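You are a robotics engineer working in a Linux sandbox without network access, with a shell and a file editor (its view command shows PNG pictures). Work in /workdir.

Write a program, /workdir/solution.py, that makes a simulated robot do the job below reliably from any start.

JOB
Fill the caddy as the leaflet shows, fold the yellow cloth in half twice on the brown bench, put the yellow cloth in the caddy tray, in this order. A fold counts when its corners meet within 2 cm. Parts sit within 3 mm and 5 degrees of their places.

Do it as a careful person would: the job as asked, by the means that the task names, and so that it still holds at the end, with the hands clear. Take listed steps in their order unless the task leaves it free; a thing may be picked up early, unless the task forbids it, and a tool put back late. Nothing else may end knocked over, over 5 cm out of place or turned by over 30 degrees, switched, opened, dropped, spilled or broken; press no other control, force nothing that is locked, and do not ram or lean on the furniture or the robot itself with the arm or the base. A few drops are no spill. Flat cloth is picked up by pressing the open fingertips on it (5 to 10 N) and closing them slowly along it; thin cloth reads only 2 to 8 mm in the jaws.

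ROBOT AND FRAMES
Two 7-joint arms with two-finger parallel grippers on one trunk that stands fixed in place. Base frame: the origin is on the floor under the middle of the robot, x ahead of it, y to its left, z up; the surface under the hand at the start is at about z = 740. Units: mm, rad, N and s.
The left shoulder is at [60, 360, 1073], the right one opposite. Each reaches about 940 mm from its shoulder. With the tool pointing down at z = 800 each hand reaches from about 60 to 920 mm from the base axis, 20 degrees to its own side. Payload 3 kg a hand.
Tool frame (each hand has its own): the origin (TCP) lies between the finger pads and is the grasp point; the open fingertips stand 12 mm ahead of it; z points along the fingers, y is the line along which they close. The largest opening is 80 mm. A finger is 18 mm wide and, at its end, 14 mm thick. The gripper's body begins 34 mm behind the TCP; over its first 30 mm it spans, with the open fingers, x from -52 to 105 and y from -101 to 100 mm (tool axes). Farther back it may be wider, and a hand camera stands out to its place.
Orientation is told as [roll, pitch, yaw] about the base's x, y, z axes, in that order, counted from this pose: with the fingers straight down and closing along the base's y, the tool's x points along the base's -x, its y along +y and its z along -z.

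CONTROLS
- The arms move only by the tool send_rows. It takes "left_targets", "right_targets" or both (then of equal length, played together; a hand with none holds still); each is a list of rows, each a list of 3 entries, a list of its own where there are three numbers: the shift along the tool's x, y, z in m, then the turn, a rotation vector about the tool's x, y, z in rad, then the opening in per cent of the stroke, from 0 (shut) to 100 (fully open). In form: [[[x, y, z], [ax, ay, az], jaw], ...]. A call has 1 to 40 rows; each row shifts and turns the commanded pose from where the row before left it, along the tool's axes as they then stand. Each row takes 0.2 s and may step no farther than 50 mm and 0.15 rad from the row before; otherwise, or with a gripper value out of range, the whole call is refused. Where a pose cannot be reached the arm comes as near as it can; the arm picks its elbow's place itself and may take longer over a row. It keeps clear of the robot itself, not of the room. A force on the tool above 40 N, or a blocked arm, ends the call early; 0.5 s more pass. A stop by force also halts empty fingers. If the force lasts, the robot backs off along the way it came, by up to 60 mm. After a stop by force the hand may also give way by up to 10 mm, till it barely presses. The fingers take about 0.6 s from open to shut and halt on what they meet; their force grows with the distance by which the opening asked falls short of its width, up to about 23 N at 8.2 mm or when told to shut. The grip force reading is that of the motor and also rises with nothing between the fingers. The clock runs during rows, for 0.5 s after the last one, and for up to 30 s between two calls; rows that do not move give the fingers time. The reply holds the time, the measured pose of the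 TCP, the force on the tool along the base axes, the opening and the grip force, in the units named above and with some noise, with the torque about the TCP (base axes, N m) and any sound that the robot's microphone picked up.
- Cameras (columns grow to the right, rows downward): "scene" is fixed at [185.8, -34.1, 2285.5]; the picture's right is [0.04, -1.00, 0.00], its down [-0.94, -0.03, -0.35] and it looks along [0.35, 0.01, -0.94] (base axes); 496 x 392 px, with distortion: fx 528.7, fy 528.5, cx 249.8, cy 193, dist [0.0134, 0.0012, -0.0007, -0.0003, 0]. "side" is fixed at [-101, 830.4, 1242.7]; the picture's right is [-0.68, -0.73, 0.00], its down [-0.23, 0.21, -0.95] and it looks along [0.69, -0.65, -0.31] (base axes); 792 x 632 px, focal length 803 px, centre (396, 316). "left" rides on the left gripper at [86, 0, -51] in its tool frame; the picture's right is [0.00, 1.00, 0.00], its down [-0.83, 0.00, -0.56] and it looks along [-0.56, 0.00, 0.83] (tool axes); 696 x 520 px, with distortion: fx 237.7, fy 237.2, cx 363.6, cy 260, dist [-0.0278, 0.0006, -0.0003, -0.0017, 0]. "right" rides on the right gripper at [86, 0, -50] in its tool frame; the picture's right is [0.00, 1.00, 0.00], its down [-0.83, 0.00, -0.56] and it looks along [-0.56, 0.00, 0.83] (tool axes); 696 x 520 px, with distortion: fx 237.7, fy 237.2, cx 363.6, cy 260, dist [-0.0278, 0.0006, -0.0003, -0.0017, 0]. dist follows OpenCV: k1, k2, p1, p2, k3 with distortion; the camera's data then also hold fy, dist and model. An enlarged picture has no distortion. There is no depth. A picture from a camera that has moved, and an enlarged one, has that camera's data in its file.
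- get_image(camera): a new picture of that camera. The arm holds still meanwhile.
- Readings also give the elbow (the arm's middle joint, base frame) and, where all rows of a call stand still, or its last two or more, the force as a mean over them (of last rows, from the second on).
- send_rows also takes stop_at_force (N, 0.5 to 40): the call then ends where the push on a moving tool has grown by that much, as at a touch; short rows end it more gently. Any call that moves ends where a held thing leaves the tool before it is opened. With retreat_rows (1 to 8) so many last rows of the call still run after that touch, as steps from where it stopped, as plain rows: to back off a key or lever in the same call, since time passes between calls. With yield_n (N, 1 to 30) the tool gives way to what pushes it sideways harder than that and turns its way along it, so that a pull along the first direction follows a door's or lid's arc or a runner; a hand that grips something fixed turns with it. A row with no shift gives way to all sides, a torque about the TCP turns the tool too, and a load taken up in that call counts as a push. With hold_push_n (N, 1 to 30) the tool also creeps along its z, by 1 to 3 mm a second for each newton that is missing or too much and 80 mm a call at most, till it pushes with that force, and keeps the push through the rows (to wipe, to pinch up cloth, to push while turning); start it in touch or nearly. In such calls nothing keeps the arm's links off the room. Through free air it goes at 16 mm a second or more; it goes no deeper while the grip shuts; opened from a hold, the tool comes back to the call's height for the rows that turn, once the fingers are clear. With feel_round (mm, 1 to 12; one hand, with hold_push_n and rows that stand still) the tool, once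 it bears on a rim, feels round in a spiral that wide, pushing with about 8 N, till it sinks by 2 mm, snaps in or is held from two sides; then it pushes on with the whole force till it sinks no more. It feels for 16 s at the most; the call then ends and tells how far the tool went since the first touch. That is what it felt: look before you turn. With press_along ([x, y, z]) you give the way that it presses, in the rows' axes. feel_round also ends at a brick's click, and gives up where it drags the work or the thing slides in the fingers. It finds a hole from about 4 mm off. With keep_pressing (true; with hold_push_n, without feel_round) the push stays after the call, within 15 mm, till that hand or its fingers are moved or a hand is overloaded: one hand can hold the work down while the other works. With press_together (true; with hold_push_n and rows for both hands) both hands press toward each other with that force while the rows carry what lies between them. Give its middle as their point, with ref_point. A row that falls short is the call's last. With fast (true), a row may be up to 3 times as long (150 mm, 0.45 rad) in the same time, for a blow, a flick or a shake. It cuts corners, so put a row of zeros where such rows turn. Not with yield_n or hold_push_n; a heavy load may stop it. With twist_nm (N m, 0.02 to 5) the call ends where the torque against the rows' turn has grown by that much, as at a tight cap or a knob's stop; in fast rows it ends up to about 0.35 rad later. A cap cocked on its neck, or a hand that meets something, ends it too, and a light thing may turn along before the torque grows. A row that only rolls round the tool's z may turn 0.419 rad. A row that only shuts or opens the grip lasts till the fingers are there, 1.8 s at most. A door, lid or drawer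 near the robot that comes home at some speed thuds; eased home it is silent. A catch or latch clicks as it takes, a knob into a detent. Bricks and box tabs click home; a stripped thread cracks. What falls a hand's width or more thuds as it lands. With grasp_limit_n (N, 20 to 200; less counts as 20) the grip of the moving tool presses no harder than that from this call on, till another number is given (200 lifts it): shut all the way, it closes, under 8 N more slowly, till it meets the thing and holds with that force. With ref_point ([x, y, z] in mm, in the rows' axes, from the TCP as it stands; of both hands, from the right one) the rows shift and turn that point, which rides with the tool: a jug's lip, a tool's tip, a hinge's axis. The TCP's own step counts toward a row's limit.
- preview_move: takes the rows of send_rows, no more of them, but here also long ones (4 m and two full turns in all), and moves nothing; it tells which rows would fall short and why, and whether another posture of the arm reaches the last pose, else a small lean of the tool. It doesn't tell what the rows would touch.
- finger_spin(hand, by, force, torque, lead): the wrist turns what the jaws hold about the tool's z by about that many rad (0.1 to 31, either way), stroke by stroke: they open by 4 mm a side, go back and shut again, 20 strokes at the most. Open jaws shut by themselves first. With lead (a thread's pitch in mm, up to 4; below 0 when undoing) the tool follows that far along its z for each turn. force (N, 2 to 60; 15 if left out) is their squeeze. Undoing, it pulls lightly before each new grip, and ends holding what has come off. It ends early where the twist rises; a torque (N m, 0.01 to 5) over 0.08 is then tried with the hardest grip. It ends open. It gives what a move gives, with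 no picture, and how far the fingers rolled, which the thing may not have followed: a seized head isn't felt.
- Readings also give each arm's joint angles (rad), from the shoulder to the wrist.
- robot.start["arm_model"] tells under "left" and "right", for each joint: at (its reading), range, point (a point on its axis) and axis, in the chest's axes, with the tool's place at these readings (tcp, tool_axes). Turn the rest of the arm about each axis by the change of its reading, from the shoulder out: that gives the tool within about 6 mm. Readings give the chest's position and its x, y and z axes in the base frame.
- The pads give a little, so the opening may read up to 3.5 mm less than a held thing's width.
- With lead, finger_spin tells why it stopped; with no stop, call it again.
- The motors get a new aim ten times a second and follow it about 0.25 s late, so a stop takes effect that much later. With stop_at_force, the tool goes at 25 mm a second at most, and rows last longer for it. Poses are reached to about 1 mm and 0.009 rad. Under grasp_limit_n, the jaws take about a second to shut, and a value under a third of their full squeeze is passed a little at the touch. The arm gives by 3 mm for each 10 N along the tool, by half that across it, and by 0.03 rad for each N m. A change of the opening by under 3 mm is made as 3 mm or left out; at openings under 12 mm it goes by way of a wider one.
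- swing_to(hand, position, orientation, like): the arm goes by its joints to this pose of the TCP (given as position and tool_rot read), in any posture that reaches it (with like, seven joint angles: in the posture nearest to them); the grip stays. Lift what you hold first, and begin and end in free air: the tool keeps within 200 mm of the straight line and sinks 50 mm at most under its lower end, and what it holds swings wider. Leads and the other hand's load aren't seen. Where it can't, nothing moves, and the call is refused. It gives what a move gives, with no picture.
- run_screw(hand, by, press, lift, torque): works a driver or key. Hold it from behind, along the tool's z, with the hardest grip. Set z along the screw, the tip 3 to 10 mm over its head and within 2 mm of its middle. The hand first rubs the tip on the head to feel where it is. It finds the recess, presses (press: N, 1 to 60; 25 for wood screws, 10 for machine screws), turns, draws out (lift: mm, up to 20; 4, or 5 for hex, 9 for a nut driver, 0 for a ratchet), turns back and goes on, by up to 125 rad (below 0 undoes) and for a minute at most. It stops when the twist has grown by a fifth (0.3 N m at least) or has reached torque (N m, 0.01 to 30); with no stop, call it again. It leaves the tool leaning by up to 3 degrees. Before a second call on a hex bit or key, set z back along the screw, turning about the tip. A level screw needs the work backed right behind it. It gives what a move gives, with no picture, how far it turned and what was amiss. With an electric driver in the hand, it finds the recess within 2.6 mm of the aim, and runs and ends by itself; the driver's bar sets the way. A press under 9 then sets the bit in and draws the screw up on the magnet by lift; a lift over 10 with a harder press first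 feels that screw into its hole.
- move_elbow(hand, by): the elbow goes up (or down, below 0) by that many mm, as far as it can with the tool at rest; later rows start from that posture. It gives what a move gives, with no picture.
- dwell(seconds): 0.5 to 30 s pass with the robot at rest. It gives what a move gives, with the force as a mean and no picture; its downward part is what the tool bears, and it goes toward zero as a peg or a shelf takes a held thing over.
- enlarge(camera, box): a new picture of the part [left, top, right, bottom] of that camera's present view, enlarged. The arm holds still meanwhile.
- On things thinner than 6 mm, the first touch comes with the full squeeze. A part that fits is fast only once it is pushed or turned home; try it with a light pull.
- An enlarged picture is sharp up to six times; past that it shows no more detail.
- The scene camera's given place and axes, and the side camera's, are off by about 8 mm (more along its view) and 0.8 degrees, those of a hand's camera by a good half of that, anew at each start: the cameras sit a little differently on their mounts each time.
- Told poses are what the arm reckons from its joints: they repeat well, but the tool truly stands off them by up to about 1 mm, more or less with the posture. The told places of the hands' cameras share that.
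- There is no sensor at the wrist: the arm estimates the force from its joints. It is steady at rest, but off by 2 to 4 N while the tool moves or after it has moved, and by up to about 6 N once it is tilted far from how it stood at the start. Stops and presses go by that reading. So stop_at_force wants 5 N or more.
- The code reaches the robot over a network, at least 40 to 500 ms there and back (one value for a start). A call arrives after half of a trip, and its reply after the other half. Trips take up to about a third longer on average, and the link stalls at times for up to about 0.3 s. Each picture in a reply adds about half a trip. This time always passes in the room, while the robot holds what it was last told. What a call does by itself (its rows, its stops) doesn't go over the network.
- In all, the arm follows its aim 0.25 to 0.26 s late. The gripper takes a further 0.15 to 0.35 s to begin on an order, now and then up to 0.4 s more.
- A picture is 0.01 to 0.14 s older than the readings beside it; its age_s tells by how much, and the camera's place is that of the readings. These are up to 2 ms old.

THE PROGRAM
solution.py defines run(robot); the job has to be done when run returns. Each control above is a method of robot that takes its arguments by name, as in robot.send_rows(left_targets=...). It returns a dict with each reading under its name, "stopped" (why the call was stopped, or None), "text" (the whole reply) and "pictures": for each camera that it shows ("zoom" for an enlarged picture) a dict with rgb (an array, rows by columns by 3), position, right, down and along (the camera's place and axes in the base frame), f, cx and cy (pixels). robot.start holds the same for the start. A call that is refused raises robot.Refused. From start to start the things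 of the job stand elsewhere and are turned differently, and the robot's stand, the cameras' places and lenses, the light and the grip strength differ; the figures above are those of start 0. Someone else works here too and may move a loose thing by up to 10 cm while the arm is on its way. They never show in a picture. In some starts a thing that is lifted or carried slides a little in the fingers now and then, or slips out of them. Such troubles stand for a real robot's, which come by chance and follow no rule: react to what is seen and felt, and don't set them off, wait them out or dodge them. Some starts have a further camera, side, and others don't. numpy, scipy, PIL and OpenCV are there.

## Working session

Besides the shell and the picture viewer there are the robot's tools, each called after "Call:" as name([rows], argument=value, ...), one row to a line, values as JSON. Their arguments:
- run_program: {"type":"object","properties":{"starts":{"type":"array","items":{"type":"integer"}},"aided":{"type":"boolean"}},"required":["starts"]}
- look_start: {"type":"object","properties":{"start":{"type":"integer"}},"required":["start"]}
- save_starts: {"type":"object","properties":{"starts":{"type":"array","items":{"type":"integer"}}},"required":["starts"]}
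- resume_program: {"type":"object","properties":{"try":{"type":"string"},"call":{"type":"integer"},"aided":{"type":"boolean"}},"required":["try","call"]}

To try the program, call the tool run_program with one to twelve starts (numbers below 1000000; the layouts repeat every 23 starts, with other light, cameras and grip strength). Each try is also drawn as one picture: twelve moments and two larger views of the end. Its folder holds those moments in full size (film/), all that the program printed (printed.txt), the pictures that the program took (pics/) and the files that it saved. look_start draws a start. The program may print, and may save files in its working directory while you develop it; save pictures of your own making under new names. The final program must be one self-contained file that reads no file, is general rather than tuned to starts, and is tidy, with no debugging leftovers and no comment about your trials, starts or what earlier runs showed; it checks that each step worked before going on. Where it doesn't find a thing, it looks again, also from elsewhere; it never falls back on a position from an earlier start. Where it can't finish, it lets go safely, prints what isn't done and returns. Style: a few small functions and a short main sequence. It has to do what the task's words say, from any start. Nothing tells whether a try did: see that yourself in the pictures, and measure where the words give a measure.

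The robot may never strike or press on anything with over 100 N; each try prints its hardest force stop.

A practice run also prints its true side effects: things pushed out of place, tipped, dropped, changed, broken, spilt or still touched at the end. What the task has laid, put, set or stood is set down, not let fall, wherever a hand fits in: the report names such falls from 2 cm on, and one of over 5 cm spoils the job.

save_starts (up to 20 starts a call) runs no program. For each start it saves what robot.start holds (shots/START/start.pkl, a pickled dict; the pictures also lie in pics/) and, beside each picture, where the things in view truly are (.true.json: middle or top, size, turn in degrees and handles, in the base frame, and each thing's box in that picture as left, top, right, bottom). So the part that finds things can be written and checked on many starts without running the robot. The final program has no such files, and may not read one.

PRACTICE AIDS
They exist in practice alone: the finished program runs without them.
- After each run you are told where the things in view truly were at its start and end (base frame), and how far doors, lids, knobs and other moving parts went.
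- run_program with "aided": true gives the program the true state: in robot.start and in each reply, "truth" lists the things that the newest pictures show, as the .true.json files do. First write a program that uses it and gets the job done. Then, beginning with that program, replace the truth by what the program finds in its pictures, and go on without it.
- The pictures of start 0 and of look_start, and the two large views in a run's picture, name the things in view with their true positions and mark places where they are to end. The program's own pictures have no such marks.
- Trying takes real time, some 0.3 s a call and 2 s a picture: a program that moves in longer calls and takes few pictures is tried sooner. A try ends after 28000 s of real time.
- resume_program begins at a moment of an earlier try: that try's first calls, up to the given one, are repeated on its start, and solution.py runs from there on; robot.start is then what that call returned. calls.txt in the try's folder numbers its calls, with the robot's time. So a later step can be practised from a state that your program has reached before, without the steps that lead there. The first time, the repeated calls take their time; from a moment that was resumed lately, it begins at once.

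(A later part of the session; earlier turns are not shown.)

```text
        rims = rims[(below * above < 0) & np.repeat(bend > 0.4, 32) | (np.minimum(below, above) > 0.3) & np.repeat(self.banded, 32)]
        return (np.vstack([round_the_axis(self.z[on], self.r[on], ways), rims]),
                np.vstack([round_the_axis(self.nz[on], self.nr[on], ways), across_rings(rims, eye)]))

    def box(self, foot, axes=LEVEL, margin=8):
        return foot + np.vstack([(self.radius + margin) * circle(8) + z * UP for z in (-margin, self.height + margin)]) @ axes.T


class Hole:
    """The rim of a part's hole; it is looked for and measured like a part."""

    brighter = True

    def __init__(self, radius):
        self.radius = radius

    def scores(self, view, centre, shifts):
        inner, outer = (view.pixels(centre + shifts[:, None] + (self.radius + d) * circle(20)) for d in (-2.2, 2.2))
        step = (sample(view.tint[..., 2], outer) - sample(view.tint[..., 2], inner)) * view.shows(outer) * view.shows(inner)
        return np.clip(step / 0.3, -1, 1).mean(1) - 0.3

    def contour(self, eye):
        return self.radius * circle(48), across_rings(self.radius * circle(48), eye)


# In the leaflet's order: the hole's place from the caddy's middle with its radius, the height to grip at, the outline.
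PARTS = [
    Part("oil bottle", (-78, 40, 20.45), 96, [
        (0, 19.7, "amber"), (23.2, 20.4, "amber"), (60.3, 20.4, "cream"), (65.4, 19.8, "amber"), (83.5, 10, "amber"),
        (83.6, 12.1, "black"), (100, 11.8, "black"), (100, 0, "black")]),
    Part("wax brush", (-76, -40, 10.45), 96, [
        (0, 9.8, "red"), (31, 9.9, "red"), (58.5, 7.9, "red"), (74.5, 9.8, "red"), (74.6, 10.4, "metal"), (92.3, 10.4, "metal"),
        (108, 11.5, "bristle"), (118.3, 9.2, "bristle"), (121, 0, "bristle")]),
    Part("touch-up pen", (-76.2, -103, 8.4), 92, [
        (0, 7.9, "orange"), (28.9, 8.3, "orange"), (70.4, 8.4, "cream"), (78.7, 8.6, "orange"), (111.6, 8.5, "orange"),
        (111.6, 0, "orange")]),
    Part("wax tin", (-135.8, 85, 27.45), 36, [
        (0, 26.3, "metal"), (3.7, 27.2, "metal"), (31.6, 27, "green"), (42.6, 27.5, "metal"), (43, 24.1, "metal"), (43, 0, "green")]),
    Part("filler stick", (-138.9, -5, 14.5), 60, [
        (0, 13.9, "blue"), (21.1, 14.4, "blue"), (46.3, 14.6, "cream"), (77.3, 14.5, "blue"), (77.3, 0, "blue")]),
    Part("graphite puffer", (-139.1, -84.8, 12.5), 66, [
        (0, 11.8, "black"), (23.1, 12.3, "black"), (55.3, 12.5, "metal"), (62.3, 11.7, "black"), (68.3, 7.2, "black"),
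        (76.5, 7.1, "white"), (79, 3.8, "white"), (96, 2, "white"), (96, 0, "white")]),
]
HOLE = {part: Hole(part.bore) for part in PARTS}
SEEN = 0.25


def fit(residuals, start):
    return least_squares(residuals, start, loss="soft_l1", f_scale=0.2).x


def search(thing, view, place, span, step=2.0):
    """The best place for a standing part or a hole within span of place, and its score."""
    shifts = square(span, step)
    scores = thing.scores(view, place, shifts)
    return place + shifts[scores.argmax()], scores.max()


def sight(thing, view, place, reach, axes=LEVEL):
    """The thing's own edge points that the view shows, and the planes in which it shows them."""
    points, across = thing.contour((view.eye - place) @ axes)
    found, planes = view.edges(place + points @ axes.T, across @ axes.T, reach, thing.brighter)
    return points[found], planes


def refine(thing, view, place):
    """Fits a standing part or a hole to the edges near its place."""
    for reach in (2.5, 1.2, 0.7):
        points, planes = sight(thing, view, place, reach)
        place = place + at(fit(lambda d: np.r_[view.miss(place + at(d, 0) + points, planes), 0.1 * d], np.zeros(2)), 0)
    return place


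def fit_pose(part, view, foot, axes, spread):
    """Fits a part's foot and axes to its edges. spread: how far they may shift (mm) and turn (rad) along their axes."""
    def pose(x):
        turned = axes @ turn(at(x[3:] * spread[3:], 0))
        return foot + axes @ (x[:3] * spread[:3]) + part.hold * (axes - turned)[:, 2], turned

    def residuals(x):
        place, turned = pose(x)
        return np.r_[view.miss(place + points @ turned.T, planes), 0.25 * x]

    x = np.zeros(5)
    for reach in (3, 2, 1.2, 0.7):
        points, planes = sight(part, view, pose(x)[0], reach, pose(x)[1])
        x = fit(residuals, x)
    return pose(x)


def fit_caddy(views, free, middle, axes):
    """Fits the caddy's middle and axes to the rims of its free holes."""
    def residuals(x):
        turned = turn(x[3] / 100 * UP) @ axes
        misses = [view.miss(middle + x[:3] + turned @ p.hole + points, planes) for view, p, points, planes in rims]
        return np.concatenate(misses + [x * [0.05, 0.05, 0.5, 0.5]])

    x = np.zeros(4)
    for reach in (2.5, 1.2, 0.6):
        rims = [(view, p, *sight(HOLE[p], view, middle + x[:3] + turn(x[3] / 100 * UP) @ axes @ p.hole, reach)) for view in views for p in free]
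        x = fit(residuals, x)
    return middle + x[:3], turn(x[3] / 100 * UP) @ axes


def scan_for(part, views):
    """Searches the whole bench for a standing part; returns its foot and the score."""
    best = None, -1.0
    for view in views:
        for tile in grid(np.arange(580, 1000, 100), np.arange(-800, 900, 100)) + BENCH * UP:
            if norm((tile - view.eye)[:2]) < 560 and view.shows(view.pixels(tile + square(50, 50))).any():
                best = max(best, search(part, view, tile, 50, 5 if part.radius < 15 else 8.3), key=lambda b: b[1])
    return best


def scan_for_caddy(views, free):
    """Searches for the pattern of the free holes; returns the caddy's middle, its axes and the score."""
    xs, ys = np.arange(400, 1100, 2.0), np.arange(-1000, 500, 2.0)
    best = None, None, -1.0
    for view in views:
        px = view.pixels(grid(xs, ys).reshape(len(xs), -1, 3) + BLOCK * UP)
        light, shown = sample(view.tint[..., 2], px), view.shows(px)
        rims = {}
        for part in free:
            rims[part] = 0
            for c in circle(16)[:, :2]:
                inner, outer = (np.rint(-c * (part.bore + d) / 2).astype(int) for d in (-3.5, 3.5))
                step = (np.roll(light, outer, (0, 1)) - np.roll(light, inner, (0, 1))) * np.roll(shown, outer, (0, 1))
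                rims[part] = rims[part] + np.clip(step / 0.3, -1, 1) * np.roll(shown, inner, (0, 1)) / 16
        for yaw in np.radians(np.arange(-40, 41, 2)):
            axes = turn(yaw * UP)
            total = sum(np.roll(rims[p], np.rint(-axes @ p.hole / 2).astype(int)[:2], (0, 1)) for p in free) / len(free)
            i, j = np.unravel_index(total.argmax(), total.shape)
            best = max(best, (vec(xs[i], ys[j], BLOCK), axes, total[i, j] - 0.3 - 0.02 * abs(yaw)), key=lambda b: b[2])
    return best


def calibrate(views, places):
    """Solves for both hand cameras' mounts and for the places of the things that their views show."""
    sightings = []
    for view in views:
        for thing, place in places.items():
            if norm(place - view.eye) < 480:
                found, score = search(thing, view, place, 22)
                if score > SEEN:
                    sightings.append((view, thing, *sight(thing, view, refine(thing, view, found), 0.7)))
    things, spread = list(places), vec(4, 4, 4, 0.007, 0.007, 0.007)

    def unpack(x):
        return ({h: x[6 * k:6 * k + 6] * spread for k, h in enumerate(HANDS)},
                {t: places[t] + at(x[12 + 2 * k:], 0) for k, t in enumerate(things)})

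    def residuals(x):
        mounts, where = unpack(x)
        for view in views:
            view.remount(mounts[view.hand])
        misses = [view.miss(where[thing] + points, planes) for view, thing, points, planes in sightings]
        return np.concatenate(misses + [x[:12], x[12:] / 20])

    mounts, where = unpack(fit(residuals, np.zeros(12 + 2 * len(things))))
    for view in views:
        view.remount(mounts[view.hand])
    return mounts, where
import pickle,sys,cv2,numpy as np
sys.path.insert(0,'/workdir/dev')
from mont import mont
def load(run):
    V=pickle.load(open(f'/workdir/runs/{run}/views.pkl','rb'))
    for v in V: v['pic']['rgb']=cv2.imdecode(v['pic']['rgb'],1)
    return V
if __name__=='__main__':
    ims=[]
    for a in sys.argv[3:]:
        run,cs=a.split(':'); V={v['call']:v for v in load(run)}
        for c in (cs.split(',') if cs!='all' else V):
            im=V[int(c)]['pic']['rgb'][...,::-1].copy(); cv2.putText(im,f"{run.split('_')[1]} c{c}",(5,22),0,.8,(0,0,255),2); ims.append(im)
    mont(ims,'/workdir/dev/m.png',int(sys.argv[1]),int(sys.argv[2]))
from tops import *
import time
def draw(view,t,title,pairs=(),o=None,marks=()):
    x0,y0=np.round((o.middle if o else t['centre'])[:2])
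    g=grid(np.arange(x0+210,x0-210,-1.),np.arange(y0+210,y0-210,-1.)).reshape(420,420,3)+741*UP
    im=sample(view.rgb,view.pixels(g))[...,::-1].copy()
    P=lambda q:(int(y0+210-q[1]),int(x0+210-q[0]))
    if t:
        for k,c in enumerate(t['own_corners']):
            cv2.circle(im,P(view.on_level(view.pixels(np.array([c])),741)[0]),7,(0,0,255) if c[2]<746 else (255,0,0),2)
    if o:
        for p,f in o.tips(): cv2.circle(im,P(p),2+int(3*f),(0,0,0),-1)
    for k,p in enumerate(pairs): cv2.line(im,P(p[-2]),P(p[-1]),(0,120,0) if k==0 else (255,255,255),3 if k==0 else 1)
    for m in marks: cv2.circle(im,P(m),6,(0,120,0),-1)
    cv2.putText(im,title,(5,24),0,.85,(0,0,255),2)
    return im
if __name__=='__main__':
    ims=[]
    for r,v in tops('00[89]_*')[:48]:
        view=mkview(v); t=cloth_truth(v); t0=time.time()
        o=Outline(view,vec(*t['centre'])); pairs=opening_grips(o,[])
        ims.append(draw(view,t,f"{r[9:]} c{v['call']} {o.area/SIZE**2:.2f} {pairs[0][0] if pairs else 0:.2f}",pairs[:2],o))
    print(time.time()-t0); mont(ims,'/workdir/dev/m.png',8,240)
```

```bash
cd /workdir; wc -l dev/*.py; cat dev/b.sh
```

```text
    30 dev/ba.py
    44 dev/ba2.py
    70 dev/c1.py
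     9 dev/c10.py
    28 dev/c11.py
    31 dev/c12.py
    57 dev/c13.py
    70 dev/c14.py
    24 dev/c15.py
    22 dev/c16.py
     7 dev/c17.py
   119 dev/c2.py
    43 dev/c3.py
   105 dev/c4.py
   123 dev/c5.py
    13 dev/c6.py
    14 dev/c7.py
    29 dev/c8.py
    40 dev/c9.py
   519 dev/cloth.py
   469 dev/cloth_035.py
   489 dev/cloth_051.py
   544 dev/cloth_059.py
   422 dev/cloth_clip.py
   310 dev/core.py
    81 dev/dbg.py
    23 dev/e1.py
    24 dev/e2.py
     6 dev/e3.py
   393 dev/fill.py
   247 dev/items.py
    26 dev/kin.py
     9 dev/last.py
    14 dev/lv.py
     4 dev/m0.py
     8 dev/mk.py
    13 dev/mont.py
    19 dev/ov.py
    22 dev/p1.py
    34 dev/p2.py
    24 dev/p3.py
    25 dev/quick.py
    11 dev/r1.py
    46 dev/shape.py
    17 dev/t1.py
    13 dev/t2.py
    11 dev/t3.py
    23 dev/t4.py
    14 dev/t5.py
    22 dev/t6.py
    14 dev/t7.py
    17 dev/tops.py
    27 dev/v.py
  4818 total
cd /workdir; f=""; for n in "$@"; do f="$f dev/$n.py"; done; cat $f > solution.py && python -c "import solution" && wc -l solution.py
```

```bash
cd /workdir; cat dev/core.py
```

```text
from functools import cached_property
from itertools import islice, permutations, product

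import cv2
import numpy as np
from scipy.ndimage import gaussian_filter1d, minimum_filter1d
from scipy.optimize import least_squares
from scipy.spatial.transform import Rotation

HANDS = ("left", "right")
SIDE = {"left": 1, "right": -1}
DOWN = np.diag([-1.0, 1.0, -1.0])
UP = np.array([0.0, 0.0, 1.0])
LEVEL = np.eye(3)
BENCH = 740.0


class Trouble(Exception):
    """A step could not be completed."""


# ---------------------------------------------------------------- geometry

def vec(*a):
    return np.array(a, float)


def at(xy, z):
    return vec(xy[0], xy[1], z)


def norm(v):
    return np.linalg.norm(v, axis=-1)


def unit(v):
    return v / (norm(v)[..., None] + 1e-12)


def turn(rotvec):
    return Rotation.from_rotvec(rotvec).as_matrix()


def circle(n):
    a = np.arange(n) * 2 * np.pi / n
    return np.column_stack([np.cos(a), np.sin(a), 0 * a])


def grid(xs, ys):
    return np.stack(np.meshgrid(xs, ys, [0.0], indexing="ij"), -1).reshape(-1, 3)


def square(span, step):
    return grid(*[np.arange(-span, span + step / 2, step)] * 2)


def aim(yaw=0.0, tilt=0.0):
    """Tool axes with the fingers leaning forward by tilt, then turned about the vertical by yaw."""
    return turn(yaw * UP) @ turn([0, -tilt, 0]) @ DOWN


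def yaw_of(hand, axes):
    """The tool's yaw, counted on the side to which this wrist can turn."""
    middle = -0.9 * SIDE[hand]
    return (np.arctan2(-axes[0, 1], axes[1, 1]) - middle + np.pi) % (2 * np.pi) - np.pi + middle


def shoulder(hand):
    return vec(60, 360 * SIDE[hand], 1073)


def bearing(hand, point):
    d = point[:2] - shoulder(hand)[:2]
    return np.arctan2(d[1], d[0])


def spare_reach(hand, point, axes):
    """How many mm the arm could still stretch at this pose."""
    d = point - 207 * axes[:, 2] - shoulder(hand)
    along = d @ axes[:, 2]
    return 715 - np.hypot(along, np.sqrt(d @ d - along ** 2) - 88)


def within_reach(hand, position, axes):
    """The pose, drawn toward the shoulder as far as the arm needs."""
    while spare_reach(hand, position, axes) < 25:
        position = position + 10 * unit(shoulder(hand) - position + [0, 0, -200]) * [1, 1, 0.1]
    return position, axes


# Balls (x, y, z, radius) that fill a hand and its wrist, in tool axes.
HAND_BALLS = vec((0, 0, -8, 22), *[(0, y, -66, 42) for y in (-66, -33, 0, 33, 66)], (60, 0, -75, 35), (100, 0, -75, 38),
                 *[(0, 0, z, 58) for z in (-130, -180, -230)])


def room_between(one, another):
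    """The distance between two hands, each given as (position, axes)."""
    a, b = (position + HAND_BALLS[:, :3] @ axes.T for position, axes in (one, another))
    return (norm(a[:, None] - b) - HAND_BALLS[:, 3] - HAND_BALLS[:, 3:]).min()


# ---------------------------------------------------------------- cameras

def sample(image, pixels):
    """Interpolated values of an image at pixels of any shape; zero outside it."""
    flat = pixels.reshape(-1, 2)
    padded = np.zeros((len(flat) // 1000 * 1000 + 1000, 2), np.float32)
    padded[:len(flat)] = flat
    out = cv2.remap(image, padded.reshape(-1, 1000, 2), None, cv2.INTER_LINEAR)
    return out.reshape((-1,) + image.shape[2:])[:len(flat)].reshape(pixels.shape[:-1] + image.shape[2:])


class View:
    """A picture with its camera model; mount is the correction of the camera's told place."""

    def __init__(self, picture, mount=np.zeros(6), hand=None, tool=None):
        self.picture, self.hand, self.tool = picture, hand, tool
        self.rgb = picture["rgb"]
        self.focal = vec(picture["f"], picture.get("fy", picture["f"]))
        self.centre = vec(picture["cx"], picture["cy"])
        self.dist = np.asarray(picture.get("dist", np.zeros(5)), float)
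        self.maps = {}
        self.remount(mount)

    def remount(self, mount):
        told = np.column_stack([self.picture[k] for k in ("right", "down", "along")])
        self.axes = told @ turn(mount[3:])
        self.eye = self.picture["position"] + told @ mount[:3]

    def pixels(self, points):
        c = (np.asarray(points, float) - self.eye) @ self.axes
        x, y = (np.clip(c[..., k] / np.maximum(c[..., 2], 1e-3), -2.2, 2.2) for k in (0, 1))
        k1, k2, p1, p2, k3 = self.dist
        s = x * x + y * y
        g = 1 + s * (k1 + s * (k2 + s * k3))
        u = x * g + 2 * p1 * x * y + p2 * (s + 2 * x * x)
        v = y * g + p1 * (s + 2 * y * y) + 2 * p2 * x * y
        return np.stack([u, v], -1) * self.focal + self.centre

    def rays(self, pixels):
        n = (np.asarray(pixels, float).reshape(-1, 1, 2) - self.centre) / self.focal
        n = cv2.undistortPoints(n, LEVEL, self.dist)[:, 0]
        return np.column_stack([n, np.ones(len(n))]) @ self.axes.T

    def on_level(self, pixels, z):
        d = self.rays(pixels)
        return self.eye + d * ((z - self.eye[2]) / d[:, 2])[:, None]

    def shows(self, pixels):
        return sample(self.open, pixels) > 0.99

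    @cached_property
    def open(self):
        """One where the view is not blocked by the hand's own fingers and body."""
        mask = np.ones(self.rgb.shape[:2], np.uint8)
        if self.tool:
            position, axes, gap = self.tool
            finger = [(x, gap / 2 + y, z) for x in (-12, 12) for y, z in ((-2, 15), (17, 15), (-2, -12), (8, -34), (42, -34))]
            body = [(x, y, z) for x, z in ((-40, -32), (22, -32), (22, -60)) for y in (-110, 110)]
            for part in (vec(*finger), vec(*finger) * [1, -1, 1], vec(*body)):
                cv2.fillConvexPoly(mask, cv2.convexHull(self.pixels(position + part @ axes.T).astype(np.int32)), 0)
        return mask.astype(np.float32)

    @cached_property
    def soft(self):
        return cv2.GaussianBlur(self.rgb.astype(np.float32), (0, 0), 0.7)

    @cached_property
    def tint(self):
        """Colours relative to the bench's: log ratios red/green and blue/green, and log brightness."""
        px = self.pixels(grid(np.arange(540, 1000, 8), np.arange(-320, 320, 8) + np.clip(self.eye[1], -200, 200)) + BENCH * UP)
        rgb = sample(self.soft, px[self.shows(px)]) + 1
        warm = (rgb[:, 0] > 1.1 * rgb[:, 2]) & (rgb[:, 0] < 2 * rgb[:, 2])
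        bench = np.median(rgb[warm], 0) if warm.sum() > 20 else vec(170, 140, 120)
        f = np.log((self.soft + 12) / (bench + 12))
        return np.stack([f[..., 0] - f[..., 1], f[..., 2] - f[..., 1], f.mean(-1)], -1).astype(np.float32)

    def edges(self, points, across, reach, brighter=False):
        """Finds the strongest edge within reach (mm) across each point.

        Returns which were found, and for these the normal of the plane through the eye and the edge, in camera axes."""
        pixel = norm(points - self.eye)[:, None] / self.focal[0]
        t = np.linspace(-1, 1, 61) * (reach + 3 * pixel)
        px = self.pixels(points[:, None] + t[..., None] * across[:, None])
        slope = np.gradient(np.sqrt(sample(self.soft, px)), axis=1) / ((t[:, 1:2] - t[:, :1]) / pixel)[..., None]
        strength = np.maximum(slope.sum(2), 0) / 1.7 if brighter else norm(slope)
        best = np.argmax(strength * (np.abs(t) <= reach + pixel), 1)[:, None]
        peak, where = np.take_along_axis(strength, best, 1), np.take_along_axis(t, best, 1)
        weight = np.maximum(strength - 0.6 * peak, 0) * (np.abs(t - where) < 2 * pixel) + 1e-9
        ray = unit(points + across * ((t * weight).sum(1) / weight.sum(1))[:, None] - self.eye)
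        found = (peak[:, 0] > 0.2) & self.shows(px[:, 10]) & self.shows(px[:, -11])
        return found, unit(across - ray * (across * ray).sum(1)[:, None])[found] @ self.axes

    def miss(self, points, planes):
        """How far (mm) the points lie off the planes that edges gave."""
        return (((points - self.eye) @ self.axes) * planes).sum(1)


# ---------------------------------------------------------------- the robot

class Bot:
    """Absolute moves and calibrated views on top of the robot's controls."""

    def __init__(self, robot):
        self.robot = robot
        self.state = dict(robot.start)
        self.jaw = {h: min(80.0, self.gap(h)) for h in HANDS}
        self.mount = {h: np.zeros(6) for h in HANDS}
        self.first = {}
        for h in HANDS:
            picture = self.state["pictures"].get(h) or self.call("get_image", camera=h)["pictures"][h]
            self.first[h] = View(picture), self.pos(h), self.rot(h)

    def call(self, name, **args):
        reply = getattr(self.robot, name)(**args)
        self.state.update(reply)
        return reply

    def pos(self, hand):
        return vec(*self.state[hand + "_position"])

    def rot(self, hand):
        return Rotation.from_euler("xyz", self.state[hand + "_tool_rot"]).as_matrix() @ DOWN

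    def gap(self, hand):
        return self.state[hand + "_finger_gap"]

    def force(self, hand):
        return vec(*self.state[hand + "_ft_force"])

    def look(self, hand, points=None):
        """A picture of the hand's camera: whole, or enlarged to the given points."""
        if points is None:
            picture = self.call("get_image", camera=hand)["pictures"][hand]
        else:
            picture = self.call("enlarge", camera=hand, box=self.box_round(hand, points))["pictures"]["zoom"]
        return View(picture, self.mount[hand], hand, (self.pos(hand), self.rot(hand), self.gap(hand)))

    def box_round(self, hand, points):
        """The part of the hand camera's present view that holds the points, worked out from its first picture."""
        view, position, axes = self.first[hand]
        view.remount(self.mount[hand])
        size = vec(*view.rgb.shape[1::-1])
        px = np.clip(view.pixels(position + (points - self.pos(hand)) @ self.rot(hand) @ axes.T), 0, size)
        half = size / 2 * np.clip((np.ptp(px, axis=0) / size).max() * 1.1, 1 / 5, 0.9)
        middle = np.clip((px.min(0) + px.max(0)) / 2, half, size - half)
        return [int(round(v)) for v in np.r_[middle - half, middle + half]]

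    def rows(self, paths, step, spin):
        """Rows for {hand: [(position, axes, opening in mm), ...]}; None keeps a value."""
        now = {h: (self.pos(h), self.rot(h), self.jaw[h]) for h in paths}
        rows = {h: [] for h in paths}
        for k in range(max(map(len, paths.values()))):
            legs, n = {}, 1
            for h, path in paths.items():
                goal = path[min(k, len(path) - 1)]
                (p0, r0, _), now[h] = now[h], tuple(a if b is None else b for a, b in zip(now[h], goal))
                p, r, _ = now[h]
                yaw = yaw_of(h, r) - yaw_of(h, r0)
                lean = Rotation.from_matrix(r0.T @ turn(-yaw * UP) @ r).as_rotvec()
                legs[h] = p - p0, r0, yaw, lean
                n = max(n, int(np.ceil(max(norm(p - p0) / step, (abs(yaw) + norm(lean)) / spin))))
            for h, (shift, r0, yaw, lean) in legs.items():
                axes = [turn(yaw * t * UP) @ r0 @ turn(lean * t) for t in np.arange(n + 1) / n]
                rows[h] += [[(a.T @ shift / n / 1000).tolist(), Rotation.from_matrix(a.T @ b).as_rotvec().tolist(),
                             float(now[h][2]) / 0.8] for a, b in zip(axes, axes[1:])]
        return rows

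    def keeps_apart(self, rows):
        """Whether the rows leave room between the hands."""
        poses = {h: (self.pos(h), self.rot(h)) for h in HANDS}
        least = min(room_between(*poses.values()) - 2, 10)
        for step in zip(*rows.values()):
            for h, (shift, spin, _) in zip(rows, step):
                poses[h] = poses[h][0] + poses[h][1] @ shift * 1000, poses[h][1] @ turn(spin)
            if room_between(*poses.values()) < least:
                return False
        return True

    def reaches(self, paths):
        """Whether the hands could follow these paths."""
        rows = self.rows(paths, 120, 0.4)
        return self.keeps_apart(rows) and "every row is in reach" in self.robot.preview_move(
            **{h + "_targets": r[:40] for h, r in rows.items()})["text"]

    def play(self, rows, **options):
        if not self.keeps_apart(rows):
            raise Trouble("the hands would meet")
        for i in range(0, max(map(len, rows.values())), 40):
            part = {h: r[i:i + 40] for h, r in rows.items()}
            reply = self.call("send_rows", **{h + "_targets": r for h, r in part.items()}, **options)
            self.jaw.update({h: r[-1][2] * 0.8 for h, r in part.items()})
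            if reply["stopped"]:
                return reply["stopped"]

    def both(self, paths, step=45.0, spin=0.145, **options):
        """Moves the hands together; returns why the move was stopped, if it was."""
        return self.play(self.rows(paths, step, spin), **options)

    def move(self, hand, *path, **options):
        return self.both({hand: path}, **options)

    def grip(self, hand, opening, **options):
        return self.play({hand: [[[0, 0, 0], [0, 0, 0], opening / 0.8]]}, **options)

    def settle(self, hand, position, axes, within=0.4):
        """Corrects the remaining error of a pose."""
        for _ in range(3):
            if norm(self.pos(hand) - position) > within or norm((self.rot(hand) - axes).ravel()) > 0.012:
                self.move(hand, (position, axes, None), step=20)
```

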